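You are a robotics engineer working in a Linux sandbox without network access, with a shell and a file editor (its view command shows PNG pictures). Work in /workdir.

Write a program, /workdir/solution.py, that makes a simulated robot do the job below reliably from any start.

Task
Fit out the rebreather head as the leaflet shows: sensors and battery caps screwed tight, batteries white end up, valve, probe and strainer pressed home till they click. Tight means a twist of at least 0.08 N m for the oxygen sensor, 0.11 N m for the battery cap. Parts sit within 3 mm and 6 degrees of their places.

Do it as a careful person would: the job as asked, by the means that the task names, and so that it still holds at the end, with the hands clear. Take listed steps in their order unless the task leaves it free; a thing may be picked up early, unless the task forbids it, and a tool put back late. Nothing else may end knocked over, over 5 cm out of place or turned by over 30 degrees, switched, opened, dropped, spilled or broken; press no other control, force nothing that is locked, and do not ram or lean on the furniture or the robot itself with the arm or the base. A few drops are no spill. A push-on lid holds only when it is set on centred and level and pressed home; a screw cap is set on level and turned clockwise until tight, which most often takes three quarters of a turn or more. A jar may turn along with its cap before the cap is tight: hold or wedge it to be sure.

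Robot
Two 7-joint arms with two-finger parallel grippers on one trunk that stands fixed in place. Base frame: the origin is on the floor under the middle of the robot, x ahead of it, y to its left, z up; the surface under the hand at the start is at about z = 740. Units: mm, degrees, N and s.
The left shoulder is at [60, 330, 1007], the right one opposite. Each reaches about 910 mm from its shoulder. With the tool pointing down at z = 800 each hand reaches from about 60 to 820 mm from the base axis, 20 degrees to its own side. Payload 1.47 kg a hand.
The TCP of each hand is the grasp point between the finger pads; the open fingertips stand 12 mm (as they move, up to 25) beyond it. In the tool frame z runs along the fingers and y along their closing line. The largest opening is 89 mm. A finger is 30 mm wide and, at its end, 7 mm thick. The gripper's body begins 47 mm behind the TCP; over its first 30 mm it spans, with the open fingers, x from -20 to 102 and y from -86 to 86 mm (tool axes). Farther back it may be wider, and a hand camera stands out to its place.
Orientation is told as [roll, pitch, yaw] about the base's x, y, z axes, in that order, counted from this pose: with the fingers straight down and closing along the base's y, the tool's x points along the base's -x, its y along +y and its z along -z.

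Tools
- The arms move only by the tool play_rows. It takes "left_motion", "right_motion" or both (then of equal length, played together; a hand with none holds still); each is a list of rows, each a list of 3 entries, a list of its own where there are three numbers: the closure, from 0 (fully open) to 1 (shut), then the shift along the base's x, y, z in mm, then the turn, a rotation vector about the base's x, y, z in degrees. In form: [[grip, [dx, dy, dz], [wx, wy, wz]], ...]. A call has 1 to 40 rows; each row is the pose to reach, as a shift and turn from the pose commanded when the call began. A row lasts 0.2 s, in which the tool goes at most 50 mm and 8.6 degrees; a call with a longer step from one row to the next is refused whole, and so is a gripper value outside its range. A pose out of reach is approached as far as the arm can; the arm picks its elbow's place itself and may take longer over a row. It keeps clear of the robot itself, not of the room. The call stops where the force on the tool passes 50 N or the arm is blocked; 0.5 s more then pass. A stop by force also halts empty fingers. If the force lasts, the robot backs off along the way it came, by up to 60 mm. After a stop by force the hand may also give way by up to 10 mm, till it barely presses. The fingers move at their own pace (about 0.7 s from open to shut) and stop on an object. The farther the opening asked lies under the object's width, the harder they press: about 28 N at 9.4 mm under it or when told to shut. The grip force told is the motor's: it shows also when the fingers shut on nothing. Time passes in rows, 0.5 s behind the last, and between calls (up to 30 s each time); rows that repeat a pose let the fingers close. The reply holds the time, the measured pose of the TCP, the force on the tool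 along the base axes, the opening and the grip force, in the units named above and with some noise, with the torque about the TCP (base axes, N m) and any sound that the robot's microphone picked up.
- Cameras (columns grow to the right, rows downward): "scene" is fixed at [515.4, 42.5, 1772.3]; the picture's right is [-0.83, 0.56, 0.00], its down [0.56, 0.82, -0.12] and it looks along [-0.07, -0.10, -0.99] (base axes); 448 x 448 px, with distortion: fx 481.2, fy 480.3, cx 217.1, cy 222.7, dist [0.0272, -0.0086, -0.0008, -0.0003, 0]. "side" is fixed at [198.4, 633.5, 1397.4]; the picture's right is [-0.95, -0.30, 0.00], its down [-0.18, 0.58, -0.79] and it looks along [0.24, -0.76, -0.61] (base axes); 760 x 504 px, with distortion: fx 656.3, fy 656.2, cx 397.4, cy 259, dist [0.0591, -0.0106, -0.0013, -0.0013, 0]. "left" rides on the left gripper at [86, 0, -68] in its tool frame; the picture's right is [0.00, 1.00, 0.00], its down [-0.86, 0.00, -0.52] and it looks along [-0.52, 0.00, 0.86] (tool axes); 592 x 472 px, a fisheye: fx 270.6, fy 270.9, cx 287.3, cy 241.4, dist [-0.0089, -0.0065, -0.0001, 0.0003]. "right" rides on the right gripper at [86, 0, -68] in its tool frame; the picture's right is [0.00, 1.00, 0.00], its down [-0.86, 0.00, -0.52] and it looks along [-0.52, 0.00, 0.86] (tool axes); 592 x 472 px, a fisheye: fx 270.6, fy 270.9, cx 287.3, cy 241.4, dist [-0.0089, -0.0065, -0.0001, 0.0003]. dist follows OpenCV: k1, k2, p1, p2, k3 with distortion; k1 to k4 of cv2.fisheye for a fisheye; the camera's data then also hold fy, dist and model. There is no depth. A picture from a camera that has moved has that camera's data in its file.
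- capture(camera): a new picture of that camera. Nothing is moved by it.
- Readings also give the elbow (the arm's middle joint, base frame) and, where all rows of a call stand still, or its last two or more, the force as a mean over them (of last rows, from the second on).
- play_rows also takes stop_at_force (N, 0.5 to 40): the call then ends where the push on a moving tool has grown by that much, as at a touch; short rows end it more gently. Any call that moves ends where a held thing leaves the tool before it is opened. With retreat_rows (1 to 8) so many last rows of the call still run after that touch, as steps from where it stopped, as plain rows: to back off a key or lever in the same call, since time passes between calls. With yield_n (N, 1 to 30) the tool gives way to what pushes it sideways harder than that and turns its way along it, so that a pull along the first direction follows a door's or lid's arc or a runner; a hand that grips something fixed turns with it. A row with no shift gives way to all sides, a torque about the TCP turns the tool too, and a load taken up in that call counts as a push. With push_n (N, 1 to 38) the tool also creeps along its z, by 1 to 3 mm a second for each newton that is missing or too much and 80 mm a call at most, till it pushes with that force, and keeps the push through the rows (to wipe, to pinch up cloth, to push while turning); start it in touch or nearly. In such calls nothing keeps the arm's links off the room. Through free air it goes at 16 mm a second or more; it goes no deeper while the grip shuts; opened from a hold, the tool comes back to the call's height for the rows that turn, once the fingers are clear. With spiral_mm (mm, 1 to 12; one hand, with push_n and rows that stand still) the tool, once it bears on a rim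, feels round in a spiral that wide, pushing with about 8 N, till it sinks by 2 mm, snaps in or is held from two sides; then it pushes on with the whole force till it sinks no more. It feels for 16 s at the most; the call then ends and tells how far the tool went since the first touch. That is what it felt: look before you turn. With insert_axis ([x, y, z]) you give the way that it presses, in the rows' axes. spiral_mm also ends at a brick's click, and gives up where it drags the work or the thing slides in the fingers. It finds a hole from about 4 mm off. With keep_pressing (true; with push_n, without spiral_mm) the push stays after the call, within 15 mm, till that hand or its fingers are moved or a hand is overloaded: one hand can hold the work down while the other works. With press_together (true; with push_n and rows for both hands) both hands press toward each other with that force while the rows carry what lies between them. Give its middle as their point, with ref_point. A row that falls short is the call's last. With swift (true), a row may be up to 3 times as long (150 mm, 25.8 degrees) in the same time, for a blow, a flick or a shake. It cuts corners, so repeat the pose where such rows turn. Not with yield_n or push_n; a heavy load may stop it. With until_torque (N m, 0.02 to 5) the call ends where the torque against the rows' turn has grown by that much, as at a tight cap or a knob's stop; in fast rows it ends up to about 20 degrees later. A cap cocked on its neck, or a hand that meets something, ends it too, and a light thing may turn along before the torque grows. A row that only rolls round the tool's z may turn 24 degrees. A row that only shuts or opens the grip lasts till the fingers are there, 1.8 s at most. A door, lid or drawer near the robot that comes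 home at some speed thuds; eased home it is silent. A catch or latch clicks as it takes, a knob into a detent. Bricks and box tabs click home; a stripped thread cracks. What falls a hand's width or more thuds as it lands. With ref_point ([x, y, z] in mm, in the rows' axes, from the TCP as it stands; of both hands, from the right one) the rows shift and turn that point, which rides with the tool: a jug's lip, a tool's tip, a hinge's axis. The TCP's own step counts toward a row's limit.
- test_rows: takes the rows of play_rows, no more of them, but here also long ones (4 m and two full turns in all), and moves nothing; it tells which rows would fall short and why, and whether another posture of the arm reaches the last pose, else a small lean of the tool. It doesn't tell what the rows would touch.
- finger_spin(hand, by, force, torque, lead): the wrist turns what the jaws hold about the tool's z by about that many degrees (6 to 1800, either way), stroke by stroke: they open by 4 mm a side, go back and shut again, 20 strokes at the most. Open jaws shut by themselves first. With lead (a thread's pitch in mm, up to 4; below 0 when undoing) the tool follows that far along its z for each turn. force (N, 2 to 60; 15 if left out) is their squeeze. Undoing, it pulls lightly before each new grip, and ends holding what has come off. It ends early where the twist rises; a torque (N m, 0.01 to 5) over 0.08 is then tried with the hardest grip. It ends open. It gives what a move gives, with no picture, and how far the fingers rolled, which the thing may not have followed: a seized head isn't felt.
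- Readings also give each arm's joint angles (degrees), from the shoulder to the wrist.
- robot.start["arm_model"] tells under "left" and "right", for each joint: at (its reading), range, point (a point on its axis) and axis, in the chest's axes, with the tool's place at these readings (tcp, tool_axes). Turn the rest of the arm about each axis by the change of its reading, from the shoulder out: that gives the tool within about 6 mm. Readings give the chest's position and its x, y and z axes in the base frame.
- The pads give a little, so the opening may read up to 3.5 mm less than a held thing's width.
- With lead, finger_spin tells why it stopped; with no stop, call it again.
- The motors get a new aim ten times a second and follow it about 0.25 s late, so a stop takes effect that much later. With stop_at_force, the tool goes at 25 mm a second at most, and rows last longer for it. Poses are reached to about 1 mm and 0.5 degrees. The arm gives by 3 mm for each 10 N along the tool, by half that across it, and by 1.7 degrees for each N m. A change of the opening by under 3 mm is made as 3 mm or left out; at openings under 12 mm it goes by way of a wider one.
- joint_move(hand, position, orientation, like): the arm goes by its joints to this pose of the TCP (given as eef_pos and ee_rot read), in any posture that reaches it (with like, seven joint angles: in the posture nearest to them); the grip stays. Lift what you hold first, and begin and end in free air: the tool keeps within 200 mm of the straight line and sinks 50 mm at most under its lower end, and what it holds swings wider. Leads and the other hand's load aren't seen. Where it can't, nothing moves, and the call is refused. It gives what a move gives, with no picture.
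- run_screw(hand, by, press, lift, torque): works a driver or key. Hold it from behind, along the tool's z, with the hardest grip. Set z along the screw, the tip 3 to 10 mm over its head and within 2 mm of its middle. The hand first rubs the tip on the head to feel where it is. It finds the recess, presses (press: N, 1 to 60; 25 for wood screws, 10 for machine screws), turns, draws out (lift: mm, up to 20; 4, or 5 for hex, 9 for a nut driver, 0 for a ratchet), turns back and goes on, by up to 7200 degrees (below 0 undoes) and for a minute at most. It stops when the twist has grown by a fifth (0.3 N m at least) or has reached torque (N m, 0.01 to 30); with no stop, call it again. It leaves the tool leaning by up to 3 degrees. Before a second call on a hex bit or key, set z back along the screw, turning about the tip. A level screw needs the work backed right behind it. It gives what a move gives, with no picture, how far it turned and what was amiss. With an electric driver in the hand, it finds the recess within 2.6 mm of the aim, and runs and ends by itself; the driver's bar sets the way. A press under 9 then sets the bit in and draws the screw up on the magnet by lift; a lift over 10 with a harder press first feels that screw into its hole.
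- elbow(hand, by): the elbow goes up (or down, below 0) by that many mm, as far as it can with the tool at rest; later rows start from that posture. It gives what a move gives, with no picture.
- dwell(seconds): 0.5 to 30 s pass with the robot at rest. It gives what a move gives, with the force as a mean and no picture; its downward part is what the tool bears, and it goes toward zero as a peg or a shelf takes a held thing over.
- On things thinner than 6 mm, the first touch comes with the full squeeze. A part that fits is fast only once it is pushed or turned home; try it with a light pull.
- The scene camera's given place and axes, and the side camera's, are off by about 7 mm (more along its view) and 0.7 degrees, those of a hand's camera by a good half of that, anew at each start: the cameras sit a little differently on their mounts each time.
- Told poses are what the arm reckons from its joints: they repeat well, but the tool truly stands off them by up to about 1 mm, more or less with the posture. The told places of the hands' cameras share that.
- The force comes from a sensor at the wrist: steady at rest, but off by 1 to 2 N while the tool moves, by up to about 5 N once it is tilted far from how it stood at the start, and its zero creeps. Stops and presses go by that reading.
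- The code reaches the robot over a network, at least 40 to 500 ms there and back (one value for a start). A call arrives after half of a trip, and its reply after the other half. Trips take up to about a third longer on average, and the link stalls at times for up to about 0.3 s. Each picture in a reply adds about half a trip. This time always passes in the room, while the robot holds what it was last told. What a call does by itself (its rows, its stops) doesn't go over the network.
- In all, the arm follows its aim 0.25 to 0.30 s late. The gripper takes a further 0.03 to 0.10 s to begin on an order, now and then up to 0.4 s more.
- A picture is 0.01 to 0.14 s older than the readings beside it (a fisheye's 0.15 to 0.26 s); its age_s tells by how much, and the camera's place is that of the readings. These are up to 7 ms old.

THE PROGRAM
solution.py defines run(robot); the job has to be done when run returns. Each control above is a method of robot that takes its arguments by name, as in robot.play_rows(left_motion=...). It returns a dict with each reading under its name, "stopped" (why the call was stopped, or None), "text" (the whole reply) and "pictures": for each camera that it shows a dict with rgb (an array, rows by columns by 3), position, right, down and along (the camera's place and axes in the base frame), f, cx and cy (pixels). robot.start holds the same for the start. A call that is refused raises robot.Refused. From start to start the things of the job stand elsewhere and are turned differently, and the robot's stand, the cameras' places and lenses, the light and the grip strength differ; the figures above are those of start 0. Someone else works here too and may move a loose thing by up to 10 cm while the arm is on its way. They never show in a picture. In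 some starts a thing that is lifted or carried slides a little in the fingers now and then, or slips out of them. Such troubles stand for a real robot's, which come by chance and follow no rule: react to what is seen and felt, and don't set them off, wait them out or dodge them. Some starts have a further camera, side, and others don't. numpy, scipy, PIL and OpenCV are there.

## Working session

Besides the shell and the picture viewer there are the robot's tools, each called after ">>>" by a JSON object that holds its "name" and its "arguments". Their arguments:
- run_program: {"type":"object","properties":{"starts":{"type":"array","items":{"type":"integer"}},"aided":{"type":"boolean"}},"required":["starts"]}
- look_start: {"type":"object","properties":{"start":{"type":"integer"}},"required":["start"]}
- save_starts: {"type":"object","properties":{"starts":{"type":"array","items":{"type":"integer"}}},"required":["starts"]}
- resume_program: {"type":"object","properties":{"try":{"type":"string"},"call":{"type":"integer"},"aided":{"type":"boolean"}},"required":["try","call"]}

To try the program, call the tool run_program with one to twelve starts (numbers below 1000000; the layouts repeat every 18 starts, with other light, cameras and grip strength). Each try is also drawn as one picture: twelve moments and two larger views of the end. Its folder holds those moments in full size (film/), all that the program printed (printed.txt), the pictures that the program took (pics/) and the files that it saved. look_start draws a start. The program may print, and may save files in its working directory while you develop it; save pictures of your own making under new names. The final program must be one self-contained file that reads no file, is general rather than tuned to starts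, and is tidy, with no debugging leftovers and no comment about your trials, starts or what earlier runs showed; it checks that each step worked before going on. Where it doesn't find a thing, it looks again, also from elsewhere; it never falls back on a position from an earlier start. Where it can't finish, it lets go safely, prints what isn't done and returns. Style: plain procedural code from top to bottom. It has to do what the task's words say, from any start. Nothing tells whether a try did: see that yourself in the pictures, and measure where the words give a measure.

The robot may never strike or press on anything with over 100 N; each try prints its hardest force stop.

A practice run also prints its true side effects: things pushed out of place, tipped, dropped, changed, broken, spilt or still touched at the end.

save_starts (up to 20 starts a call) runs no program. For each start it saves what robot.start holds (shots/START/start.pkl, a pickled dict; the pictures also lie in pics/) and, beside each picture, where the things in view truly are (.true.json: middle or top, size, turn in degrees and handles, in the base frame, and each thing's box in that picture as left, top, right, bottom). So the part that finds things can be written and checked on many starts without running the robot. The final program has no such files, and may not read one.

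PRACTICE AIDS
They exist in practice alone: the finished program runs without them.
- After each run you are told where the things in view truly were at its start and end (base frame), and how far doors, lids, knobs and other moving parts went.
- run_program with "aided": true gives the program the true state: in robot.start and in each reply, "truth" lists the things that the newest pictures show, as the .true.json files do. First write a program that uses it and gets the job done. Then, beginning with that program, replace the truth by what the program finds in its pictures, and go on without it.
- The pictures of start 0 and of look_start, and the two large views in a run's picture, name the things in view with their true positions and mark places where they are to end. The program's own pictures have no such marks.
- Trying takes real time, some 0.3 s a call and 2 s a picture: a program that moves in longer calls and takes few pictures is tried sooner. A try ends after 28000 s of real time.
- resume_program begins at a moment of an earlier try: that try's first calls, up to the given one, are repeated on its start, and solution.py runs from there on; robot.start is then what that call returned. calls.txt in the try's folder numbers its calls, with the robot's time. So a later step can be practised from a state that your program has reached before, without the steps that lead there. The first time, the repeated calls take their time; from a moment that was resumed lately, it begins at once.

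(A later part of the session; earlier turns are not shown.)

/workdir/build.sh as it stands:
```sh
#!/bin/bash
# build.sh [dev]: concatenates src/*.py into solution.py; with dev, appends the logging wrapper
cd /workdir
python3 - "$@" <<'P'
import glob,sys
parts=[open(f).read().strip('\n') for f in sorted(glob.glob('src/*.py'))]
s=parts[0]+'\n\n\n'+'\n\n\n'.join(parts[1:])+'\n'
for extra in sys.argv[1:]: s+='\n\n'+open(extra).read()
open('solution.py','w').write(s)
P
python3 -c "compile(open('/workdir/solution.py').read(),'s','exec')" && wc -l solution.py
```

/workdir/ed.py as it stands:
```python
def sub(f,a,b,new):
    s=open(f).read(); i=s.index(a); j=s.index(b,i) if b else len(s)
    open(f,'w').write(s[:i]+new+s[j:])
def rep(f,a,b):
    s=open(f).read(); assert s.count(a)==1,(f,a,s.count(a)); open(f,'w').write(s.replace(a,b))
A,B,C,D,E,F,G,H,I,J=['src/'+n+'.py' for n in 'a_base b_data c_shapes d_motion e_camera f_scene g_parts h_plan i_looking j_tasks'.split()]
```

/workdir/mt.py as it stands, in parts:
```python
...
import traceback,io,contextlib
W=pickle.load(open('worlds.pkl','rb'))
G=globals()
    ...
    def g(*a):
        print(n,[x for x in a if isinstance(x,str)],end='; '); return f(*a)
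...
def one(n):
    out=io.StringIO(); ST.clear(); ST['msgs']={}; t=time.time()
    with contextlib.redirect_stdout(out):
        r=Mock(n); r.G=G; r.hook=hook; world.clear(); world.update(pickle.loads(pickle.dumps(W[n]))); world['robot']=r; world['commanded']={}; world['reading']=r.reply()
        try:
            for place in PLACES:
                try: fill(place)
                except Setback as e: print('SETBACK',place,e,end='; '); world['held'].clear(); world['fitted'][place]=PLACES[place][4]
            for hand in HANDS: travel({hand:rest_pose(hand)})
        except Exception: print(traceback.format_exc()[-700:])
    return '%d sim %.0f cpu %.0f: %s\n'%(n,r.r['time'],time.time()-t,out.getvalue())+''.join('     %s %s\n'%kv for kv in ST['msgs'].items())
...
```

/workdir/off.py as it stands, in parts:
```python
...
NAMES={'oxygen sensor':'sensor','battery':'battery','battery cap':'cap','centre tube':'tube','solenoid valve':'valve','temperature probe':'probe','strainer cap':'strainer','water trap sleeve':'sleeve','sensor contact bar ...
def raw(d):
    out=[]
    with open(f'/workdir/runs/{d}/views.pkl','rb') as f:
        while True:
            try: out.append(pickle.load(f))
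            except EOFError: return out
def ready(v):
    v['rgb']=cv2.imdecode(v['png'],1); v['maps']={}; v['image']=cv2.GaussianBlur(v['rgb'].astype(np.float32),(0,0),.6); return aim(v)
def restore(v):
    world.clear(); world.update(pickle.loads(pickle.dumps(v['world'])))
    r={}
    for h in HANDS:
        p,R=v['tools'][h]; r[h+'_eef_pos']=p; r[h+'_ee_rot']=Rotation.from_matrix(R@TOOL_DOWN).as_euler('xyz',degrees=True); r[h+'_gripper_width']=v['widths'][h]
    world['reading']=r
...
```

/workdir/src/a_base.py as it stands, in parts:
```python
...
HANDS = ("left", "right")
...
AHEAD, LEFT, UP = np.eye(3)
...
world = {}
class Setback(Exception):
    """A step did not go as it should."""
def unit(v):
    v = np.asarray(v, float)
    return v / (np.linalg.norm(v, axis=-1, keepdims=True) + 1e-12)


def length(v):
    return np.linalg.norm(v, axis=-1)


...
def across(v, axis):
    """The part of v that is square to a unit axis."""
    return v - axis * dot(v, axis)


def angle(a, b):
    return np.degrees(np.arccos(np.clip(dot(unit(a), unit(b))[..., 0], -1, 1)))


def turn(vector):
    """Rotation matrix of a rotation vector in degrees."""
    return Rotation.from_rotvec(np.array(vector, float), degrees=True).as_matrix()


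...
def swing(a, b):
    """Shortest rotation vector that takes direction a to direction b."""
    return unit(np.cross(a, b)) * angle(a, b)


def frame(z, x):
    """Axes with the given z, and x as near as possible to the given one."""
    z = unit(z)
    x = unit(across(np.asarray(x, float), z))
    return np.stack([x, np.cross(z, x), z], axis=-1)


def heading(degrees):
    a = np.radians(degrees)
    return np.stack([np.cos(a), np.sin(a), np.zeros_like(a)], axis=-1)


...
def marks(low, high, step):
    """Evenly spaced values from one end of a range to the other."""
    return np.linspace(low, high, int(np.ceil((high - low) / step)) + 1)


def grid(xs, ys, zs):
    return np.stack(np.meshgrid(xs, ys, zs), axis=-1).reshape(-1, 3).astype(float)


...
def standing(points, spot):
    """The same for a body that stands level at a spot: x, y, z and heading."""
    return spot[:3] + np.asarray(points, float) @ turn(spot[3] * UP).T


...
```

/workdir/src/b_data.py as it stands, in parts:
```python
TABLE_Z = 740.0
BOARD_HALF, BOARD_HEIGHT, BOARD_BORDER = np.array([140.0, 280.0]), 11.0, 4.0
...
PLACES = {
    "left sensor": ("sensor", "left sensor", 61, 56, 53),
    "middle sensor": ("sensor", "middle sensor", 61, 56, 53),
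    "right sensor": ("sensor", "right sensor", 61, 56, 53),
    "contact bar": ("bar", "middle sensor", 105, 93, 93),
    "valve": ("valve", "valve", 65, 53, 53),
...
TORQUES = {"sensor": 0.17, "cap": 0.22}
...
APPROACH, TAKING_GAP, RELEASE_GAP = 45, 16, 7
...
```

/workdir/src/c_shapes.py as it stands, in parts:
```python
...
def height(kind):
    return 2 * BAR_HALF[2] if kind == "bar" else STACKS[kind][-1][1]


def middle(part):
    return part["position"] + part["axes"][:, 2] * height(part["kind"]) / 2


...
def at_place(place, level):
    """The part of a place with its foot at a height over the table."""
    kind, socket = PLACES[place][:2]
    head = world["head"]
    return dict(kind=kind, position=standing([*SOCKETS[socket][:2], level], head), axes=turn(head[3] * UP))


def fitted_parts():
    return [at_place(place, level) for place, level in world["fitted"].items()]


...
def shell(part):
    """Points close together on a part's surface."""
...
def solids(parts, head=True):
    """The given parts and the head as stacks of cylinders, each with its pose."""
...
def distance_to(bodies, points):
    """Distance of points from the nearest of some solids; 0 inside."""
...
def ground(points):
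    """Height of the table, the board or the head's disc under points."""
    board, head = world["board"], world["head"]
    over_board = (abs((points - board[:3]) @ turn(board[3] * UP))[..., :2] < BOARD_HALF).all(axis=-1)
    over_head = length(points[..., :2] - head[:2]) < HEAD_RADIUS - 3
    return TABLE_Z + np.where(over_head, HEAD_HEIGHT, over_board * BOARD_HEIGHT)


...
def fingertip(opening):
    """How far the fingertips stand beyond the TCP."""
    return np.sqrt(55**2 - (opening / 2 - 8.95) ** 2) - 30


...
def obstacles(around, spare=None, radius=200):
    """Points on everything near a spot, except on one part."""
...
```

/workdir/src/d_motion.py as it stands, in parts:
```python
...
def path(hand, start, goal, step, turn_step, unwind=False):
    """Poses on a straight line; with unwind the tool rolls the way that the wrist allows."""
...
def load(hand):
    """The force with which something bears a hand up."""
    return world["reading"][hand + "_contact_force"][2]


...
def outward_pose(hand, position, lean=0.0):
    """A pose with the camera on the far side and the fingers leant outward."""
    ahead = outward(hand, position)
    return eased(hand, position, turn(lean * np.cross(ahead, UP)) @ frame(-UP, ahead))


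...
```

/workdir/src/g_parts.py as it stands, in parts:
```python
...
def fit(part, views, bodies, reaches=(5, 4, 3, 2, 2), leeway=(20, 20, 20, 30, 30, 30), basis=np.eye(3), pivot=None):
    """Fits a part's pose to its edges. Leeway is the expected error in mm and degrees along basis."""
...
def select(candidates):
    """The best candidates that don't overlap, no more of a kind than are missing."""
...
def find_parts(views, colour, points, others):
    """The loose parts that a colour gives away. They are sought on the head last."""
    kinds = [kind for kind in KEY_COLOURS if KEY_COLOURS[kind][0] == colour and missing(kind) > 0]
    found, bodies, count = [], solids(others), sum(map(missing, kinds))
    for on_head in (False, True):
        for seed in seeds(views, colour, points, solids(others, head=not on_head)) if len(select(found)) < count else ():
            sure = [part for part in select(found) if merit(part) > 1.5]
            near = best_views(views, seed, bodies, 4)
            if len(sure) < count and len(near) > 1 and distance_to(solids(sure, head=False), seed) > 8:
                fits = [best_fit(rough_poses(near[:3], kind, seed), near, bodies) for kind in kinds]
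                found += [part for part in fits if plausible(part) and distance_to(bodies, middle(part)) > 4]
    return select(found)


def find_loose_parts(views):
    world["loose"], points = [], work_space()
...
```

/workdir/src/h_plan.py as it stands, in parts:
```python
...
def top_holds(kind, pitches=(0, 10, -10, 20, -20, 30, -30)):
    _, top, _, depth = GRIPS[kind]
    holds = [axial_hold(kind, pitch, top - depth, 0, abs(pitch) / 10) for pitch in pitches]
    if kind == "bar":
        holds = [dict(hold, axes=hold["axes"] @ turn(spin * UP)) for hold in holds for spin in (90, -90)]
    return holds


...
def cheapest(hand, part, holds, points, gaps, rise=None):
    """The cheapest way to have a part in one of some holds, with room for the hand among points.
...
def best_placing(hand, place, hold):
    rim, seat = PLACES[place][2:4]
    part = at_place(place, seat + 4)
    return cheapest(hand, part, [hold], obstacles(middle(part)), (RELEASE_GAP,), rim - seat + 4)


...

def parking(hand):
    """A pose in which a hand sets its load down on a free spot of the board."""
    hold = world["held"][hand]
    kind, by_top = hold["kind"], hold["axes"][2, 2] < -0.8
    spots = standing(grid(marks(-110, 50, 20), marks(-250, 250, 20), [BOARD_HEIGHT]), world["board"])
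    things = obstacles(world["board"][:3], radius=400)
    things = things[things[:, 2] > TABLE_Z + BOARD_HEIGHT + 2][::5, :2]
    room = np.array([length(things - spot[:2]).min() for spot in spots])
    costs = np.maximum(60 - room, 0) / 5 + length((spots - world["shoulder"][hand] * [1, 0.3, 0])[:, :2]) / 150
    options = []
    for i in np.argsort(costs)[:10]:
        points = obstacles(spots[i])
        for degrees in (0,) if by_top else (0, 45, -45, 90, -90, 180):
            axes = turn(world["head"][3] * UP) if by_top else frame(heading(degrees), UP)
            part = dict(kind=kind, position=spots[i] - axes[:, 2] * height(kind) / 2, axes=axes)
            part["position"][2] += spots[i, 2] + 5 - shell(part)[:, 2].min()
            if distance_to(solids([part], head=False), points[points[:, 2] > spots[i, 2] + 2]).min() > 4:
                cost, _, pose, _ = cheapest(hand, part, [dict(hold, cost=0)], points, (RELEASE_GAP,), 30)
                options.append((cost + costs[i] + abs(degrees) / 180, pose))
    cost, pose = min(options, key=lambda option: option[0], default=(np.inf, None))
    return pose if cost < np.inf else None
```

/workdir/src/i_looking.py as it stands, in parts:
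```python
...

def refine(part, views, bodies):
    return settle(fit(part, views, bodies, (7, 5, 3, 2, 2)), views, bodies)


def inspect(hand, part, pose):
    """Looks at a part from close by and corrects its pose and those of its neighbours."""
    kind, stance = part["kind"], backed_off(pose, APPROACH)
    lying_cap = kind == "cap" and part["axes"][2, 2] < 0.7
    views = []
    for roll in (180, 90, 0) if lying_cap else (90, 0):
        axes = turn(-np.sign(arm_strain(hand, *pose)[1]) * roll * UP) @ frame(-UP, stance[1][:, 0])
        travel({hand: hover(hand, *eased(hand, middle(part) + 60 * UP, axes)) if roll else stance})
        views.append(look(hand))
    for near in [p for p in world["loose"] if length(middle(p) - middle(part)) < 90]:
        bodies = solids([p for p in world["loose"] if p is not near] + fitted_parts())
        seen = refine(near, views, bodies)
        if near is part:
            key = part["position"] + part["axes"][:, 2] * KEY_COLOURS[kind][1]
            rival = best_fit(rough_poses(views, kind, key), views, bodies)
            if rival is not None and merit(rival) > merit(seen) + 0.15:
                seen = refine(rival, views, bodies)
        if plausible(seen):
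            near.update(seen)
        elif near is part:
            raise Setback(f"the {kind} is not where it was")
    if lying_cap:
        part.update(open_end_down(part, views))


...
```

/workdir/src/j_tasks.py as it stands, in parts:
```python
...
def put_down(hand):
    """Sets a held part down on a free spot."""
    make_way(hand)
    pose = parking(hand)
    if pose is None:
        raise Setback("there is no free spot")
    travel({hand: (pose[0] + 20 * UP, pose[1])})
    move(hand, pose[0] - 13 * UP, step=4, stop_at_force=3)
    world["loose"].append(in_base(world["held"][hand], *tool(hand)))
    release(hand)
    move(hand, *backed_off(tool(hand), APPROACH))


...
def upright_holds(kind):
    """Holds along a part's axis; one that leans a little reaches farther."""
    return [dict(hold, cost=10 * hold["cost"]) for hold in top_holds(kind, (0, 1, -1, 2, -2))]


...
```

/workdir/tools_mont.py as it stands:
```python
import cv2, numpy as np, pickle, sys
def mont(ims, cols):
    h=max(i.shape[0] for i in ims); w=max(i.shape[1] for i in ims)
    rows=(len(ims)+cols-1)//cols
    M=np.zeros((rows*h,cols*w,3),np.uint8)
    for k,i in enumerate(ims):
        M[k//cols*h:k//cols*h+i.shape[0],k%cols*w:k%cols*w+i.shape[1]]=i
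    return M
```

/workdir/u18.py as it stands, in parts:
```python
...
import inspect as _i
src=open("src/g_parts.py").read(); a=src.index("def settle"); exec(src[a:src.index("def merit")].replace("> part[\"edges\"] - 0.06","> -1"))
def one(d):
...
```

```bash
cd /workdir && cat > e2.py <<'E'
from ed import *
sub(G,'def settle','def merit','''def on_ground(part):
    """A part that is seen just over the ground, or in it, is put onto it."""
    points = shell(part)
    gap = (points[:, 2] - ground(points)).min()
    return dict(part, position=part["position"] - gap * UP * (abs(gap) < 3.5))


def refine(part, views, bodies):
    """Fits a loose part to close views; one that nearly stands or lies level is taken to do so if that fits."""
    seen = fit(part, views, bodies, (7, 5, 3, 2, 2))
    axis = seen["axes"][:, 2]
    level = np.sign(axis[2]) * UP if abs(axis[2]) > 0.7 else unit(across(axis, UP))
    if angle(axis, level) > 10:
        return seen
    axes = turn(swing(axis, level)) @ seen["axes"]
    settled = dict(seen, position=middle(seen) - level * height(part["kind"]) / 2, axes=axes)
    settled = fit(on_ground(settled), views, bodies, (2, 2), (5, 5, LEE, 0.05, 0.05, 30))
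    return settled if settled["edges"] > seen["edges"] - 0.04 else seen


''')
sub(I,'def refine','def inspect','')
rep(G,'''    return select(found)


def find_loose''','''    return [on_ground(part) for part in select(found)]


def find_loose''')
E
python3 e2.py && cat > u19.py <<'E'
import os; os.environ['OMP_NUM_THREADS']=os.environ['OPENBLAS_NUM_THREADS']='1'
exec(open('/workdir/off.py').read())
from multiprocessing import Pool
def one(d):
    global LEE
    V=raw(d); out=[]
    for i,v in enumerate(V):
        if v['stack'] and v['stack'][-1]=='inspect' and V[i+1 if i+1<len(V) else 0]['stack']!=v['stack'] and V[i-1]['stack']==v['stack']:
            restore(v); vs=[ready(V[i-1]),ready(v)]
            tip=v['tool'][0]+v['tool'][1][:,2]*65
            p=min(world['loose'],key=lambda p:length(middle(p)-tip))
            bodies=solids([q for q in world['loose'] if q is not p]+fitted_parts())
            ts=[t for t in v['truth'] if NAMES.get(t['name'])==p['kind']]
            if not ts: continue
            t=min(ts,key=lambda t:length(middle(p)-t['centre']))
            rs=[fit(p,vs,bodies,(7,5,3,2,2))]
            for LEE in (5,0.3,0.1): rs.append(refine(p,vs,bodies))
            out.append((d,p['kind'],t['tilt'],[(middle(r)-t['centre'],angle(r['axes'][:,2],UP),r['edges']) for r in rs]))
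    return out
with Pool(2) as P: R=sum(P.map(one,[os.path.basename(d) for d in sorted(glob.glob('runs/016_*'))]),[])
for d,k,t,rs in R:
    if max(max(length(r[0]) for r in rs)-1.8,max(abs(r[1]-t) for r in rs)-2)>0: print(d[4:],k,t,' | '.join('%s %.1f %.2f'%r for r in rs))
for j in range(4): print(len(R),np.round(np.sqrt(np.mean([r[3][j][0]**2 for r in R if r[1]!='bar'],0)),2).tolist(),np.sqrt(np.mean([(r[3][j][1]-r[2])**2 for r in R])))
E
python3 u19.py
```

```text
start21 probe 90 [0.5 0.7 0.3] 86.4 0.78 | [ 0.6  0.6 -0. ] 90.0 0.75 | [0.5 0.7 0.3] 86.4 0.78 | [0.6 0.6 0.5] 90.0 0.74
start22 sensor 90 [-2.  -1.6 -0.1] 90.2 0.80 | [-2.  -1.7 -0.2] 90.0 0.80 | [-2.  -1.6 -0.3] 90.0 0.80 | [-2.  -1.6 -0.5] 90.0 0.80
start22 bar 0 [-0.6 -1.2 -1.4] 0.1 0.95 | [-0.6 -1.2 -1.5] 0.0 0.95 | [-0.6 -1.2 -1.4] 0.0 0.95 | [-0.6 -1.2 -1.4] 0.0 0.95
start22 probe 90 [-0.6 -0.1  1.4] 93.8 0.79 | [-0.6 -0.1  1.4] 93.8 0.79 | [-0.6 -0.1  1.4] 93.8 0.79 | [-0.6 -0.1  1.4] 93.8 0.79
start22 battery 0 [-1.6 -0.5 -0.8] 0.6 0.81 | [-1.7 -0.5 -0.6] 0.0 0.80 | [-1.6 -0.5 -0.8] 0.6 0.81 | [-1.6 -0.5 -0.8] 0.6 0.81
start22 cap 0 [-1.4 -0.8 -1.2] 1.5 0.81 | [-1.3 -0.8 -0.8] 0.0 0.77 | [-1.4 -0.8 -1.2] 1.5 0.81 | [-1.4 -0.8 -1.2] 1.5 0.81
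start23 bar 0 [-0.5  0.8 -1.1] 4.0 0.86 | [-0.3  0.7 -1. ] 0.0 0.89 | [-0.3  0.7 -1. ] 0.0 0.89 | [-0.3  0.7 -1.1] 0.0 0.89
start23 cap 0 [-0.9  0.3 -0. ] 2.0 0.77 | [-0.9  0.3 -0. ] 2.0 0.77 | [-0.9  0.3 -0. ] 2.0 0.77 | [-0.9  0.3 -0. ] 2.0 0.77
start23 strainer 20 [-0.7  0.9  0.4] 17.8 0.89 | [-0.7  0.9  0.4] 17.8 0.89 | [-0.7  0.9  0.4] 17.8 0.89 | [-0.7  0.9  0.4] 17.8 0.89
start26 probe 90 [ 1.7 -0.4 -0.4] 87.7 0.65 | [ 1.5 -0.3 -0.4] 90.0 0.66 | [ 1.6 -0.4  0.1] 90.0 0.65 | [ 1.6 -0.4  0.2] 90.0 0.64
start26 probe 90 [ 1.6 -1.  -0.7] 87.6 0.68 | [ 1.6 -1.  -0.5] 90.0 0.69 | [ 1.6 -1.  -0.7] 90.0 0.69 | [ 1.6 -1.  -0.7] 90.0 0.70
start30 battery 90 [ 1.3 -0.6  0.9] 90.1 0.86 | [ 1.5 -0.6  1. ] 90.0 0.84 | [ 1.3 -0.6  0.5] 90.0 0.84 | [ 1.1 -0.7 -0. ] 90.0 0.86
start33 battery 90 [-0.1  0.8  0.8] 92.9 0.82 | [-0.1  0.8  0.8] 92.9 0.82 | [-0.1  0.8  0.8] 92.9 0.82 | [-0.1  0.8  0.8] 92.9 0.82
start33 battery 90 [ 1.2 -0.4  1.7] 92.8 0.74 | [ 1.2 -0.4  1.7] 92.8 0.74 | [ 1.2 -0.4  1.7] 92.8 0.74 | [ 1.2 -0.4  1.7] 92.8 0.74
start33 cap 0 [-0.  -0.3 -0.2] 2.5 0.76 | [-0.  -0.2 -0.5] 0.0 0.75 | [ 0.  -0.2 -0.2] 0.0 0.73 | [-0.  -0.3 -0.2] 2.5 0.76
start33 cap 0 [ 0.3  0.9 -0.4] 2.1 0.76 | [ 0.3  0.9 -0.8] 0.0 0.77 | [ 0.3  0.9 -0.4] 0.0 0.75 | [ 0.4  0.8 -0.1] 0.0 0.72
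start34 valve 90 [0.7 1.  0.6] 86.7 0.81 | [0.7 1.  0.6] 86.7 0.81 | [0.7 1.  0.6] 86.7 0.81 | [0.7 1.  0.6] 86.7 0.81
start34 probe 90 [0.7 0.  1.2] 94.7 0.76 | [ 0.8  0.3 -0.2] 90.0 0.73 | [0.7 0.  1.2] 94.7 0.76 | [0.7 0.  1.2] 94.7 0.76
124 [0.67, 0.66, 0.66] 1.2630907877809976
124 [0.68, 0.66, 0.6] 0.7126686146606941
124 [0.67, 0.65, 0.56] 0.9099936454864739
124 [0.66, 0.65, 0.56] 0.8949870502489068
```

```bash
cd /workdir && cat > e3.py <<'E'
from ed import *
sub(G,'    if angle(axis, level) > 10:\n        return seen','def merit','''    if angle(axis, level) < 10:
        axes = turn(swing(axis, level)) @ seen["axes"]
        settled = dict(seen, position=middle(seen) - level * height(part["kind"]) / 2, axes=axes)
        settled = fit(settled, views, bodies, (2, 2), (5, 5, 5, 0.05, 0.05, 30))
        seen = settled if settled["edges"] > seen["edges"] - 0.04 else seen
    return on_ground(seen)


''')
E
python3 e3.py && sed -n '/^def on_ground/,/^def merit/p' src/g_parts.py && cat mock.py | head -80 && python3 - <<'E'
import pickle
W=pickle.load(open('/workdir/worlds.pkl','rb')); print(W.keys(), W[0].keys())
E
```

```text
def on_ground(part):
    """A part that is seen just over the ground, or in it, is put onto it."""
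    points = shell(part)
    gap = (points[:, 2] - ground(points)).min()
    return dict(part, position=part["position"] - gap * UP * (abs(gap) < 3.5))


def refine(part, views, bodies):
    """Fits a loose part to close views; one that nearly stands or lies level is taken to do so if that fits."""
    seen = fit(part, views, bodies, (7, 5, 3, 2, 2))
    axis = seen["axes"][:, 2]
    level = np.sign(axis[2]) * UP if abs(axis[2]) > 0.7 else unit(across(axis, UP))
    if angle(axis, level) < 10:
        axes = turn(swing(axis, level)) @ seen["axes"]
        settled = dict(seen, position=middle(seen) - level * height(part["kind"]) / 2, axes=axes)
        settled = fit(settled, views, bodies, (2, 2), (5, 5, 5, 0.05, 0.05, 30))
        seen = settled if settled["edges"] > seen["edges"] - 0.04 else seen
    return on_ground(seen)


def merit(part):
"""kinematic mock: checks rows, tracks poses"""
import pickle,numpy as np
from scipy.spatial.transform import Rotation as Ro
D=np.diag([-1.,1,-1])
class Mock:
    class Refused(Exception): pass
    def __init__(s,n):
        s.start=pickle.load(open(f'/workdir/shots/{n}/start.pkl','rb')); s.r={k:v for k,v in s.start.items() if k not in('pictures','arm_model')}; s.r['text']=''
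        s.P={h:np.array(s.r[h+'_eef_pos']) for h in('left','right')}; s.R={h:Ro.from_euler('xyz',s.r[h+'_ee_rot'],degrees=True).as_matrix()@D for h in s.P}
        s.hook=None; s.G=None
    def reply(s):
        s.r=dict(s.r)
        for h in s.P:
            s.r[h+'_eef_pos']=s.P[h].round(2).tolist(); s.r[h+'_ee_rot']=Ro.from_matrix(s.R[h]@D).as_euler('xyz',degrees=True).round(2).tolist()
            j=list(s.r[h+'_joint angles']); j[2]=0; j[6]=float(s.G['joint_senses'](h)[1]*s.G['arm_strain'](h,s.P[h],s.R[h])[1]); s.r[h+'_joint angles']=j
        return dict(s.r)
    def play_rows(s,**k):
        s.r['stopped']=None; s.r['text']=''; f=3 if k.get('swift') else 1
        for h in s.P:
            rows=k.get(h+'_motion')
            if not rows: continue
            assert 1<=len(rows)<=40
            p0,R0=s.P[h],s.R[h]
            for g,d,w in rows:
                p=p0+d; R=Ro.from_rotvec(w,degrees=True).as_matrix()@R0
                assert np.linalg.norm(p-s.P[h])<=50*f and np.degrees(Ro.from_matrix(R@s.R[h].T).magnitude())<=8.6*f,(p-s.P[h],np.degrees(Ro.from_matrix(R@s.R[h].T).magnitude()))
                s.P[h],s.R[h]=p,R; s.r[h+'_gripper_width']=88.8*(1-g)
                if s.hook and s.hook(s,h,k): break
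        s.r['time']+=0.7+0.2*len(k.get('left_motion') or k.get('right_motion'))
        return s.reply()
    def capture(s,camera): return dict(s.r,pictures=s.start['pictures'])
    def dwell(s,seconds): return s.reply()
    def finger_spin(s,**k): s.r['stopped']='the twist at the wrist rose to the torque asked for'; s.r['time']+=85; return s.reply()
    def joint_move(s,**k): raise s.Refused()
    def elbow(s,**k): return s.reply()
dict_keys([0, 1, 2, 3, 4, 5, 6, 7, 8, 11, 12, 13, 14, 15, 16]) dict_keys(['sounds', 'loose', 'failed', 'fitted', 'held', 'grip', 'shoulder', 'mount', 'calibration', 'gain', 'head', 'board', 'leaflet', 'reading'])
```

```bash
cd /workdir && cat > u20.py <<'E'
exec(open('/workdir/off.py').read())
import json
for s in range(18):
    T={}
    for f in glob.glob(f'shots/{s}/**/*.true.json',recursive=True):
        j=json.load(open(f)); 
        for t in (j['things'] if isinstance(j,dict) else j): T[t['name'],tuple(t.get('centre',t.get('top',[])))]=t
    head=[t for t in T.values() if t['name']=='rebreather head'][0]
    print(s,'head',head['centre'],head['yaw'],' '.join('%s(%d,%d,%d|%d)'%(NAMES[t['name']][:3],*(np.array(t['centre'])-head['centre']*np.array([1,1,0])-[0,0,740]),t['tilt']) for t in T.values() if t['name'] in NAMES))
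E
python3 u20.py
```

```text
0 head [530.0, -30.0, 797.0] -90.0 bar(-40,195,29|0) bat(-62,-149,43|0) bat(-162,-19,43|0) tub(9,239,51|0) sle(32,136,29|0) sen(-118,-43,26|90) sen(100,157,26|90) sen(-156,236,25|91) cap(13,-146,25|0) cap(-147,-115,25|0) val(-11,-202,24|90) pro(26,-194,19|90) str(85,-268,19|0)
1 head [580.0, 20.0, 797.0] -90.0 bar(-40,195,29|0) bat(80,-159,43|0) bat(-115,-324,9|90) tub(93,355,18|96) sle(40,155,29|0) sen(-162,241,25|91) sen(-156,153,26|90) sen(-163,32,25|91) cap(-159,-144,25|0) cap(-11,-229,25|0) val(17,-134,23|90) pro(95,-248,18|90) str(-173,-288,14|19)
2 head [630.0, -130.0, 797.0] -90.0 bar(-40,195,29|0) bat(-198,-133,9|90) bat(-68,-159,43|0) tub(189,242,18|96) sle(44,238,29|0) sen(-124,276,25|91) sen(-145,183,26|90) sen(-143,75,26|90) cap(-53,-214,25|0) cap(48,-159,25|0) val(-71,-263,24|90) pro(-117,-85,18|90) str(-171,-220,17|32)
3 head [580.0, -80.0, 797.0] -90.0 bar(-40,195,29|0) bat(31,-263,43|0) bat(-202,-249,9|90) tub(71,269,51|0) sle(-159,-70,29|0) sen(20,207,26|90) sen(64,137,26|90) sen(-165,251,25|91) cap(-185,98,17|90) cap(-23,-215,25|0) val(-138,-168,24|90) pro(4,-117,18|90) str(95,-180,19|0)
4 head [630.0, 20.0, 797.0] -90.0 bar(-40,195,29|0) bat(-155,-200,43|0) bat(41,-229,43|0) tub(69,129,51|0) sle(-146,50,29|0) sen(-154,-41,26|90) sen(-78,228,26|90) sen(-157,241,25|90) cap(-153,133,25|0) cap(-10,-214,25|0) val(-8,-123,24|90) pro(-221,-170,8|90) str(-82,-267,19|0)
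5 head [630.0, -80.0, 797.0] -90.0 bar(-40,195,29|0) bat(-151,-29,43|0) bat(-199,-121,9|90) tub(45,240,51|0) sle(71,142,29|0) sen(261,255,15|90) sen(-155,195,26|90) sen(-124,20,26|90) cap(-133,79,25|0) cap(26,-124,25|0) val(-32,-152,24|90) pro(87,-178,18|90) str(120,-283,14|20)
6 head [630.0, -130.0, 797.0] -90.0 bar(-40,195,29|0) bat(-82,-313,9|90) bat(-62,-184,43|0) tub(96,367,18|96) sle(80,157,29|0) sen(-150,281,25|91) sen(-156,173,26|90) sen(5,127,26|90) cap(105,-269,25|0) cap(-162,-170,25|0) val(-12,-240,24|90) pro(-134,38,18|90) str(70,-146,19|0)
7 head [680.0, -30.0, 797.0] -90.0 bar(-40,195,29|0) bat(-152,-206,43|0) bat(41,-222,43|0) tub(26,225,51|0) sle(40,155,29|0) sen(100,254,26|90) sen(-159,255,25|89) sen(-194,-45,15|90) cap(36,-121,25|0) cap(-8,-234,25|0) val(-54,-137,23|90) pro(88,-255,19|90) str(-81,-209,19|0)
8 head [580.0, -30.0, 797.0] -90.0 bar(-40,195,29|0) bat(-198,-11,9|90) bat(-124,-43,43|0) tub(-135,42,51|0) sle(40,155,29|0) sen(99,239,25|89) sen(-110,183,38|0) sen(40,213,26|90) cap(-77,-189,25|0) cap(-142,-142,25|0) val(62,-270,23|90) pro(-123,-97,18|90) str(77,-191,19|0)
9 head [630.0, -80.0, 797.0] -90.0 bar(-40,195,29|0) bat(74,-314,9|90) bat(-24,-123,43|0) tub(77,261,51|0) sle(23,183,29|0) sen(-138,310,15|90) sen(-183,61,15|90) sen(-180,221,20|68) cap(-189,-198,16|90) cap(-84,-303,16|90) val(-202,-98,13|90) pro(104,-227,18|90) str(-171,105,17|33)
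10 head [580.0, 20.0, 797.0] -90.0 bar(-40,195,29|0) bat(-82,-232,43|0) bat(54,-176,43|0) tub(-147,238,51|0) sle(72,169,29|0) sen(-158,75,25|90) sen(-143,19,25|90) sen(-143,161,25|90) cap(-129,-75,25|0) cap(144,-251,17|90) val(48,-225,23|90) pro(0,-117,18|90) str(-46,-148,19|0)
11 head [580.0, 20.0, 797.0] -90.0 bar(-40,195,29|0) bat(-162,-31,43|0) bat(-150,-187,43|0) tub(58,360,18|96) sle(-161,22,29|0) sen(-75,216,26|89) sen(95,157,26|90) sen(-79,306,15|94) cap(-150,90,25|0) cap(78,-235,25|0) val(-31,-235,24|90) pro(-152,-87,18|90) str(53,-168,19|0)
12 head [630.0, -30.0, 797.0] -90.0 bar(-40,195,29|0) bat(-200,153,9|90) bat(-201,-219,9|90) tub(95,275,51|0) sle(86,192,29|0) sen(-195,40,14|90) sen(-77,226,25|90) sen(7,216,26|90) cap(52,-132,25|0) cap(-6,-215,25|0) val(-64,-390,13|90) pro(36,-277,18|90) str(67,-191,19|0)
13 head [530.0, 20.0, 797.0] -90.0 bar(-40,195,29|0) bat(-143,-168,43|0) bat(-28,-220,43|0) tub(111,249,51|0) sle(36,255,29|0) sen(104,157,26|90) sen(24,148,26|90) sen(-217,25,14|89) cap(100,-139,25|0) cap(-160,-34,25|0) val(-91,-201,24|90) pro(90,-205,19|90) str(123,-252,17|29)
14 head [530.0, -130.0, 797.0] -90.0 bar(-40,195,29|0) bat(-140,20,43|0) bat(-148,-127,43|0) tub(30,223,51|0) sle(58,137,29|0) sen(-156,194,26|90) sen(-155,114,26|90) sen(70,317,14|90) cap(96,-259,25|0) cap(47,-306,16|90) val(-110,-243,38|0) pro(-137,-22,19|90) str(65,-173,19|0)
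15 head [530.0, 20.0, 797.0] -90.0 bar(-40,195,29|0) bat(-151,-187,43|0) bat(-119,-322,9|90) tub(-140,221,51|0) sle(-162,-26,29|0) sen(105,282,25|91) sen(-97,153,26|94) sen(-187,150,15|90) cap(10,-123,25|0) cap(83,-245,25|0) val(-80,-271,23|91) pro(19,-217,18|90) str(-46,-203,19|0)
16 head [580.0, -80.0, 797.0] -90.0 bar(-40,195,29|0) bat(-152,-222,43|0) bat(-117,-89,43|0) tub(85,353,18|96) sle(-99,297,25|17) sen(99,154,26|90) sen(-139,45,26|90) sen(-179,111,19|118) cap(106,-256,25|0) cap(-128,-38,25|0) val(-86,-268,24|90) pro(-150,-156,19|90) str(-14,-228,19|0)
17 head [680.0, -80.0, 797.0] -90.0 bar(-40,195,29|0) bat(-43,-242,43|0) bat(91,-125,43|0) tub(77,267,51|0) sle(1,-134,29|0) sen(-181,144,19|116) sen(70,173,26|90) sen(-163,198,25|91) cap(47,-223,25|0) cap(-195,-68,17|90) val(-158,-262,23|91) pro(-81,-218,18|90) str(-133,-17,19|0)
```

```bash
cd /workdir && cat > e4.py <<'E'
from ed import *
sub(H,'def parking',None,'''def parking(hand):
    """A pose from which a hand sets its load down on a free spot of the board, level if it can."""
    hold = world["held"][hand]
    kind, by_top = hold["kind"], hold["axes"][2, 2] < -0.8
    spots = standing(grid(marks(-110, 50, 20), marks(-250, 250, 20), [BOARD_HEIGHT]), world["board"])
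    things = obstacles(world["board"][:3], radius=400)
    things = things[things[:, 2] > TABLE_Z + BOARD_HEIGHT + 2][::5, :2]
    room = np.array([length(things - spot[:2]).min() for spot in spots])
    costs = np.maximum(60 - room, 0) / 5 + length((spots - world["shoulder"][hand] * [1, 0.3, 0])[:, :2]) / 150
    position, axes = outward_pose(hand, spots[np.argmin(costs)])
    reach = max(shell(hold)[:, 2].max(), fingertip(hold["width"]))
    options = [(99, (position + (reach + 5) * UP, axes))]
    for i in np.argsort(costs)[:10]:
        points = obstacles(spots[i])
        for degrees in (0,) if by_top else (0, 45, -45, 90, -90, 180):
            axes = turn(world["head"][3] * UP) if by_top else frame(heading(degrees), UP)
            part = dict(kind=kind, position=spots[i] - axes[:, 2] * height(kind) / 2, axes=axes)
            part["position"][2] += spots[i, 2] + 5 - shell(part)[:, 2].min()
            if distance_to(solids([part], head=False), points[points[:, 2] > spots[i, 2] + 2]).min() > 4:
                cost, _, pose, _ = cheapest(hand, part, [dict(hold, cost=0)], points, (RELEASE_GAP,), 30)
                options.append((cost + costs[i] + abs(degrees) / 180, pose))
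    return min(options, key=lambda option: option[0])[1]
''')
rep(J,'''    if pose is None:
        raise Setback("there is no free spot")
''','')
E
python3 e4.py && cat > rl.py <<'E'
"""random layouts -> rworlds.pkl"""
exec(open('/workdir/off.py').read())
W=pickle.load(open('worlds.pkl','rb'))
def gen(seed):
    r=np.random.default_rng(seed); world.clear(); world.update(pickle.loads(pickle.dumps(W[seed%9])))
    h=np.array([r.choice([530,580,630,680]),r.choice([20,-30,-80,-130]),740,0.])
    world['head']=h; world['board']=h-[25,0,0,0]; world['leaflet']=h+[r.uniform(150,177),r.uniform(-80,80),0,r.uniform(-8,8)]
    L=world['loose']=[dict(kind='bar',position=h[:3]+[-40,195,23],axes=np.eye(3))]
    for kind,side,plie in [('sensor',1,.95)]*3+[('battery',-1,.3)]*2+[('cap',-1,.15)]*2+[('valve',-1,.95),('probe',-1,1),('tube',1,.3),('sleeve',1,0),('strainer',-1,0)]:
        lie=r.random()<plie
        for _ in range(1000):
            xy=np.array([r.uniform(-165,105),side*r.uniform(-100,280)])
            if lie and r.random()<.3: xy+=r.normal(size=2)*45
            ax=frame(heading(r.uniform(0,360)),UP) if lie else np.eye(3)
            if lie and kind=='tube': ax=frame(ax[:,2]-0.1*UP,UP)
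            p=dict(kind=kind,position=h[:3]+[*xy,0]-ax[:,2]*height(kind)/2,axes=ax)
            s=shell(p); g=ground(s)
            if g.max()>g.min() or g.max()>760: continue
            p['position'][2]-=(s[:,2]-g).min()
            o=obstacles(middle(p)); o=o[o[:,2]>ground(o)]
            if len(o)==0 or distance_to(solids([p],head=False),o).min()>(r.uniform(0,25) if lie else r.uniform(12,25)): L.append(p); break
        else: raise
    return pickle.loads(pickle.dumps(dict(world)))
pickle.dump({s:gen(s) for s in range(100,160)},open('rworlds.pkl','wb'))
E
python3 rl.py && sed -i "s/^W=pickle.load(open('worlds.pkl','rb'))/W=pickle.load(open('worlds.pkl','rb')); W.update(pickle.load(open('rworlds.pkl','rb')))/; s/r=Mock(n)/r=Mock(n if n<100 else n%9)/" mt.py && time python3 mt.py "[3,1,7,14]+list(range(100,124))"
```

```text
Traceback (most recent call last):
  File "/workdir/rl.py", line 24, in <module>
    pickle.dump({s:gen(s) for s in range(100,160)},open('rworlds.pkl','wb'))
                   ~~~^^^
  File "/workdir/rl.py", line 22, in gen
    else: raise
          ^^^^^
RuntimeError: No active exception to reraise
```

```bash
cd /workdir && sed -i "s/for kind,side,plie in .*:/for kind,side,plie in [('sleeve',1,0),('strainer',-1,0),('tube',1,.3)]+[('battery',-1,.3)]*2+[('cap',-1,.15)]*2+[('sensor',1,.95)]*3+[('valve',-1,.95),('probe',-1,1)]:/; s/range(1000)/range(4000)/" rl.py && python3 rl.py && sed -i "s/^W=pickle.load(open('worlds.pkl','rb'))$/W=pickle.load(open('worlds.pkl','rb')); W.update(pickle.load(open('rworlds.pkl','rb')))/; s/r=Mock(n);/r=Mock(n if n<100 else n%9);/" mt.py && time python3 mt.py "[3,1,7,14]+list(range(100,124))"
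```

```text
3 sim 1031 cpu 30: rearrange ['valve']; put_down ['left']; rearrange ['probe']; put_down ['right']; 
     ('reach', 'right', ('pick', 'make_way', 'travel')) [433.0, 177.0, 77.0]
1 sim 973 cpu 24: 
7 sim 980 cpu 23: rearrange ['sensor']; put_down ['left']; 
14 sim 950 cpu 25: 
     ('near', 'left', ('pick', 'travel')) (np.float64(3.7), [396.0, -148.0, 823.0])
100 sim 961 cpu 29: rearrange ['sensor']; put_down ['right']; rearrange ['probe']; put_down ['right']; 
101 sim 965 cpu 26: rearrange ['probe']; put_down ['right']; 
102 sim 1066 cpu 32: rearrange ['sensor']; put_down ['left']; rearrange ['battery']; put_down ['left']; 
     ('reach', 'right', ('pick', 'make_way', 'travel')) [433.0, 177.0, 77.0]
103 sim 956 cpu 23: 
     ('reach', 'right', ('hand_over', 'travel')) [393.0, 51.0, 18.0]
104 sim 974 cpu 28: rearrange ['sensor']; put_down ['right']; 
105 sim 950 cpu 22: 
106 sim 998 cpu 28: rearrange ['valve']; put_down ['right']; rearrange ['probe']; put_down ['right']; 
107 sim 970 cpu 24: rearrange ['valve']; put_down ['right']; 
108 sim 1008 cpu 28: rearrange ['probe']; put_down ['left']; 
109 sim 973 cpu 28: rearrange ['probe']; put_down ['right']; 
     ('near', 'right', ('pick', 'inspect', 'travel')) (np.float64(2.5), [605.0, -335.0, 823.0])
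     ('near', 'right', ('pick', 'travel')) (np.float64(2.5), [605.0, -335.0, 823.0])
110 sim 990 cpu 27: rearrange ['probe']; put_down ['left']; rearrange ['battery']; put_down ['left']; 
111 sim 955 cpu 26: 
     ('reach', 'right', ('pick', 'make_way', 'travel')) [433.0, 177.0, 77.0]
112 sim 976 cpu 32: 
113 sim 989 cpu 25: rearrange ['valve']; put_down ['right']; 
     ('near', 'right', ('rearrange', 'put_down', 'release', 'set_opening', 'stay')) (np.float64(0.9), [449.0, 38.0, 778.0])
114 sim 983 cpu 30: rearrange ['sensor']; put_down ['right']; 
115 sim 1000 cpu 35: rearrange ['sensor']; put_down ['left']; rearrange ['sensor']; put_down ['right']; rearrange ['valve']; put_down ['right']; 
116 sim 965 cpu 26: rearrange ['probe']; put_down ['left']; 
117 sim 944 cpu 26: rearrange ['valve']; put_down ['right']; 
118 sim 1019 cpu 28: rearrange ['probe']; put_down ['left']; rearrange ['battery']; put_down ['right']; 
119 sim 927 cpu 26: 
     ('reach', 'left', ('hand_over', 'travel')) [426.0, -32.0, 20.0]
120 sim 1032 cpu 37: rearrange ['sensor']; put_down ['right']; rearrange ['sensor']; put_down ['left']; rearrange ['sensor']; put_down ['left']; rearrange ['valve']; SETBACK valve the valve is out of reach; rearrange ['cap']; put_down ['left']; 
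     ('reach', 'right', ('pick', 'make_way', 'travel')) [433.0, 177.0, 77.0]
121 sim 950 cpu 27: rearrange ['sensor']; put_down ['right']; 
122 sim 1140 cpu 51: rearrange ['sensor']; put_down ['left']; rearrange ['sensor']; put_down ['left']; rearrange ['valve']; put_down ['right']; rearrange ['valve']; put_down ['right']; rearrange ['valve']; put_down ['right']; rearrange ['valve']; put_down ['right']; rearrange ['valve']; put_down ['right']; SETBACK valve no valve can be taken; rearrange ['probe']; put_down ['right']; rearrange ['probe']; put_down ['right']; rearrange ['probe']; put_down ['right']; rearrange ['probe']; put_down ['right']; rearrange ['probe']; put_down ['right']; SETBACK probe no probe can be taken; 
123 sim 1070 cpu 36: rearrange ['sensor']; put_down ['left']; rearrange ['valve']; put_down ['right']; rearrange ['probe']; put_down ['right']; 
real	6m47.720s
user	13m0.556s
sys	0m8.130s
```

```bash
cd /workdir && cat > u21.py <<'E'
exec(open('/workdir/off.py').read())
W=pickle.load(open('rworlds.pkl','rb'))
for n in (120,122):
    world.clear(); world.update(W[n]); print(n,world['head'],world['leaflet'])
    for p in world['loose']: print('  ',p['kind'],middle(p)-world['head'][:3],p['axes'][:,2].round(2).tolist())
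    for pl in list(PLACES)[:4]: world['fitted'][pl]=PLACES[pl][4]
    for place in ('valve','probe'):
        for hand in HANDS: print(place,hand,[round(float(best_placing(hand,place,h)[0]),1) for h in top_holds(place)])
world['fitted']={}
for x in (530,580,630,680):
  for y in (20,-30,-80,-130):
   for lf in (150,177):
    h=world['head']=np.array([x,y,740,0.]); world['board']=h-[25,0,0,0]; world['leaflet']=h+[lf,0,0,0]; world['loose']=[]; world['fitted']={}; out=[]
    for pl in PLACES:
        kind=PLACES[pl][0]
        c=[min((best_placing(hand,pl,hh)[0]+hh['cost']) for hh in top_holds(kind)) for hand in HANDS]
        s='%.0f/%.0f'%tuple(c)
        world['fitted'][pl]=PLACES[pl][3]
        if kind in TORQUES:
            part=at_place(pl,PLACES[pl][3]); s+='(%.0f)'%min(cheapest(hd,part,upright_holds(kind),obstacles(middle(part),part),(12,),10)[0] for hd in HANDS)
        out.append(s)
    print(x,y,lf,' '.join(out))
E
time python3 u21.py
```

```text
120 [ 580. -130.  740.    0.] [ 731.5 -169.8  740.     2.5]
   bar [-40. 195.  28.] [0.0, 0.0, 1.0]
   sleeve [-119.1   57.    29. ] [0.0, 0.0, 1.0]
   strainer [  -1.1 -138.    19.5] [0.0, 0.0, 1.0]
   tube [ 82.3 155.8  51. ] [0.0, 0.0, 1.0]
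   battery [  52.3 -342.5    8.8] [-0.2, 0.98, 0.0]
   battery [  -3.5 -213.5   43.5] [0.0, 0.0, 1.0]
   cap [-119.4  -72.1   25. ] [0.0, 0.0, 1.0]
   cap [ -73.6 -119.6   27.2] [0.56, 0.83, 0.0]
   sensor [ 82.4 240.9  25.6] [-0.45, 0.89, 0.0]
   sensor [ 79.4 -95.6  25.6] [0.93, -0.37, 0.0]
   sensor [-141.3 -110.2   25.6] [0.28, 0.96, 0.0]
   valve [ 226.5 -117.5   12.3] [-0.67, -0.74, 0.0]
   probe [ -52.4 -181.4   18.2] [-1.0, 0.09, 0.0]
valve left [inf, 1.3, 3.5, 2.5, 3.2, 4.6, 4.7]
valve right [0.0, 1.1, 1.1, 2.6, 2.6, 4.2, 4.2]
probe left [inf, 3.6, 5.9, 2.5, 3.8, 4.2, 4.3]
probe right [0.0, 1.2, 1.1, 2.6, 2.6, 4.2, 4.1]
122 [ 680. -130.  740.    0.] [ 834.7 -149.6  740.    -4.7]
   bar [-40. 195.  28.] [0.0, 0.0, 1.0]
   sleeve [ 79.8 251.4  29. ] [0.0, 0.0, 1.0]
   strainer [-102.7  -67.5   19.5] [0.0, 0.0, 1.0]
   tube [ 31.7 173.4  51. ] [0.0, 0.0, 1.0]
   battery [  84.6 -231.7   43.5] [0.0, 0.0, 1.0]
   battery [-142.8   45.3   19.8] [-0.42, 0.91, 0.0]
   cap [ -20.5 -152.6   25. ] [0.0, 0.0, 1.0]
   cap [ -27.1 -254.5   25. ] [0.0, 0.0, 1.0]
   sensor [ 76.2 194.6  25.6] [-0.82, -0.57, 0.0]
   sensor [ 88.7 129.8  25.6] [-0.02, 1.0, 0.0]
   sensor [-102.7   82.6   25.6] [-0.98, -0.2, 0.0]
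   valve [ -13.5 -105.9   23.3] [-0.98, 0.21, 0.0]
   probe [-122.3  -14.1   18.2] [0.7, -0.71, 0.0]
valve left [inf, inf, inf, inf, inf, 5.0, 6.5]
valve right [inf, 1.1, 2.6, 2.6, 2.7, 4.2, 4.2]
probe left [inf, inf, inf, inf, inf, 6.4, 8.4]
probe right [2.3, 1.1, 1.7, 2.6, 2.7, 4.2, 4.2]
530 20 150 0/0(0) 0/0(0) 0/0(0) 3/3 0/0 0/0 0/0 0/0 0/0(0) 0/0(0) 0/0 0/0 0/0
530 20 177 0/0(0) 0/0(0) 0/0(0) 3/3 0/0 0/0 0/0 0/0 0/0(0) 0/0(0) 0/0 0/0 0/0
530 -30 150 0/0(0) 0/0(0) 0/0(0) 3/3 0/0 0/0 0/0 0/0 0/0(0) 0/0(0) 0/0 0/0 0/0
530 -30 177 0/0(0) 0/0(0) 0/0(0) 3/3 0/0 0/0 0/0 0/0 0/0(0) 0/0(0) 0/0 0/0 0/0
530 -80 150 0/0(0) 0/0(0) 0/0(0) 3/3 0/0 1/0 0/0 1/0 0/0(0) 0/0(0) 0/0 0/0 0/0
530 -80 177 0/0(0) 0/0(0) 0/0(0) 3/3 0/0 1/0 0/0 1/0 0/0(0) 0/0(0) 0/0 0/0 0/0
530 -130 150 0/0(0) 0/0(0) 0/0(0) 3/3 1/0 2/0 0/0 2/0 0/0(0) 2/0(0) 0/0 0/0 0/0
530 -130 177 0/0(0) 0/0(0) 0/0(0) 3/3 1/0 2/0 0/0 2/0 0/0(0) 2/0(0) 0/0 0/0 0/0
580 20 150 0/0(0) 0/0(0) 0/0(0) 3/3 0/1 0/0 0/1 0/0 0/0(0) 0/0(0) 0/0 0/0 0/0
580 20 177 0/0(0) 0/0(0) 0/0(0) 3/3 0/1 0/0 0/1 0/0 0/0(0) 0/0(0) 0/0 0/0 0/0
580 -30 150 0/0(0) 0/0(0) 0/0(0) 3/3 0/0 2/0 0/0 2/0 0/0(0) 1/0(0) 0/0 0/0 0/0
580 -30 177 0/0(0) 0/0(0) 0/0(0) 3/3 0/0 2/0 0/0 2/0 0/0(0) 1/0(0) 0/0 0/0 0/0
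580 -80 150 0/0(0) 0/0(0) 0/0(0) 3/3 2/0 2/0 0/0 2/0 0/0(0) 2/0(0) 0/0 0/0 0/0
580 -80 177 0/0(0) 0/0(0) 0/0(0) 3/3 2/0 2/0 0/0 2/0 0/0(0) 2/0(0) 0/0 0/0 0/0
580 -130 150 0/0(0) 0/0(0) 2/0(0) 3/3 2/0 5/0 1/0 5/0 0/0(0) 4/0(0) 2/0 2/0 2/0
580 -130 177 0/0(0) 0/0(0) 2/0(0) 3/3 2/0 5/0 1/0 5/0 0/0(0) 4/0(0) 2/0 2/0 2/0
630 20 150 0/0(0) 0/0(0) 0/0(0) 3/3 1/3 2/2 0/2 2/0 0/2(0) 2/0(0) 0/0 0/1 0/1
630 20 177 0/0(0) 0/0(0) 0/0(0) 3/3 1/3 2/2 0/2 2/0 0/2(0) 2/0(0) 0/0 0/1 0/1
630 -30 150 0/0(0) 0/0(0) 0/0(0) 3/3 2/2 3/1 0/2 3/0 0/1(0) 2/0(0) 1/0 1/0 1/0
630 -30 177 0/0(0) 0/0(0) 0/0(0) 3/3 2/2 3/1 0/2 3/0 0/1(0) 2/0(0) 1/0 1/0 1/0
630 -80 150 0/0(0) 0/0(0) 2/0(0) 3/3 3/1 4/0 2/0 5/0 2/0(0) 4/0(0) 2/0 3/0 2/0
630 -80 177 0/0(0) 0/0(0) 2/0(0) 3/3 3/1 4/0 2/0 5/0 2/0(0) 4/0(0) 2/0 3/0 2/0
630 -130 150 0/0(0) 1/0(0) 3/0(0) 5/3 4/0 7/0 3/0 7/0 2/0(0) 6/0(0) 4/0 7/0 4/0
630 -130 177 0/0(0) 1/0(0) 3/0(0) 5/3 4/0 7/0 3/0 7/0 2/0(0) 6/0(0) 4/0 7/0 4/0
680 20 150 0/2(0) 0/0(0) 0/0(0) 3/3 3/5 4/4 2/5 4/2 2/4(2) 3/2(3) 2/2 3/5 2/2
680 20 177 0/2(0) 0/0(0) 0/0(0) 3/3 3/5 4/4 2/5 4/2 2/4(2) 3/2(3) 2/2 3/5 2/2
680 -30 150 0/0(0) 0/0(0) 2/0(0) 3/3 4/4 5/3 2/4 5/2 2/3(4) 4/1(1) 2/2 5/3 2/2
680 -30 177 0/0(0) 0/0(0) 2/0(0) 3/3 4/4 5/3 2/4 5/2 2/3(4) 4/1(1) 2/2 5/3 2/2
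680 -80 150 0/0(0) 2/0(0) 3/0(0) 5/3 6/3 8/2 4/2 8/1 3/2(4) 6/0(0) 4/0 9/1 4/1
680 -80 177 0/0(0) 2/0(0) 3/0(0) 5/3 6/3 8/2 4/2 8/1 3/2(4) 6/0(0) 4/0 9/1 4/1
680 -130 150 2/0(0) 3/0(0) 4/0(0) 8/3 8/2 9/2 5/2 11/0 4/2(1) 9/0(0) 5/0 inf/0 5/0
680 -130 177 2/0(0) 3/0(0) 4/0(0) 8/3 8/2 9/2 5/2 11/0 4/2(1) 9/0(0) 5/0 inf/0 5/0
real	1m24.208s
user	1m22.941s
sys	0m1.444s
```

```bash
cd /workdir && cat > e5.py <<'E'
from ed import *
rep(H,'''    costs = np.maximum(60 - room, 0) / 5 + length((spots - world["shoulder"][hand] * [1, 0.3, 0])[:, :2]) / 150
''','''    farthest = np.max([length((spots - shoulder)[:, :2]) for shoulder in world["shoulder"].values()], axis=0)
    costs = np.maximum(60 - room, 0) / 5 + np.maximum(farthest - 580, 0) / 15 + farthest / 300
''')
rep(H,'on a free spot of the board, level if it can."""','on a free spot of the board that both hands reach."""')
E
python3 e5.py && time python3 mt.py "[122,3,7,17 if 0 else 115]" && ./build.sh devwrap.py
```

```text
122 sim 1129 cpu 59: rearrange ['sensor']; put_down ['left']; rearrange ['sensor']; put_down ['left']; rearrange ['valve']; put_down ['right']; rearrange ['valve']; put_down ['left']; rearrange ['valve']; put_down ['left']; rearrange ['valve']; put_down ['left']; rearrange ['valve']; put_down ['left']; SETBACK valve no valve can be taken; rearrange ['probe']; put_down ['right']; rearrange ['battery']; put_down ['left']; 
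     ('near', 'left', ('rearrange', 'put_down', 'release', 'set_opening', 'stay')) (np.float64(0.8), [542.0, -123.0, 772.0])
3 sim 1031 cpu 32: rearrange ['valve']; put_down ['left']; rearrange ['probe']; put_down ['right']; 
     ('reach', 'right', ('pick', 'make_way', 'travel')) [433.0, 177.0, 77.0]
7 sim 980 cpu 22: rearrange ['sensor']; put_down ['left']; 
115 sim 1008 cpu 32: rearrange ['sensor']; put_down ['left']; rearrange ['sensor']; put_down ['right']; rearrange ['valve']; put_down ['right']; 
2001 solution.py
real	1m26.233s
user	2m18.870s
sys	0m5.244s
```

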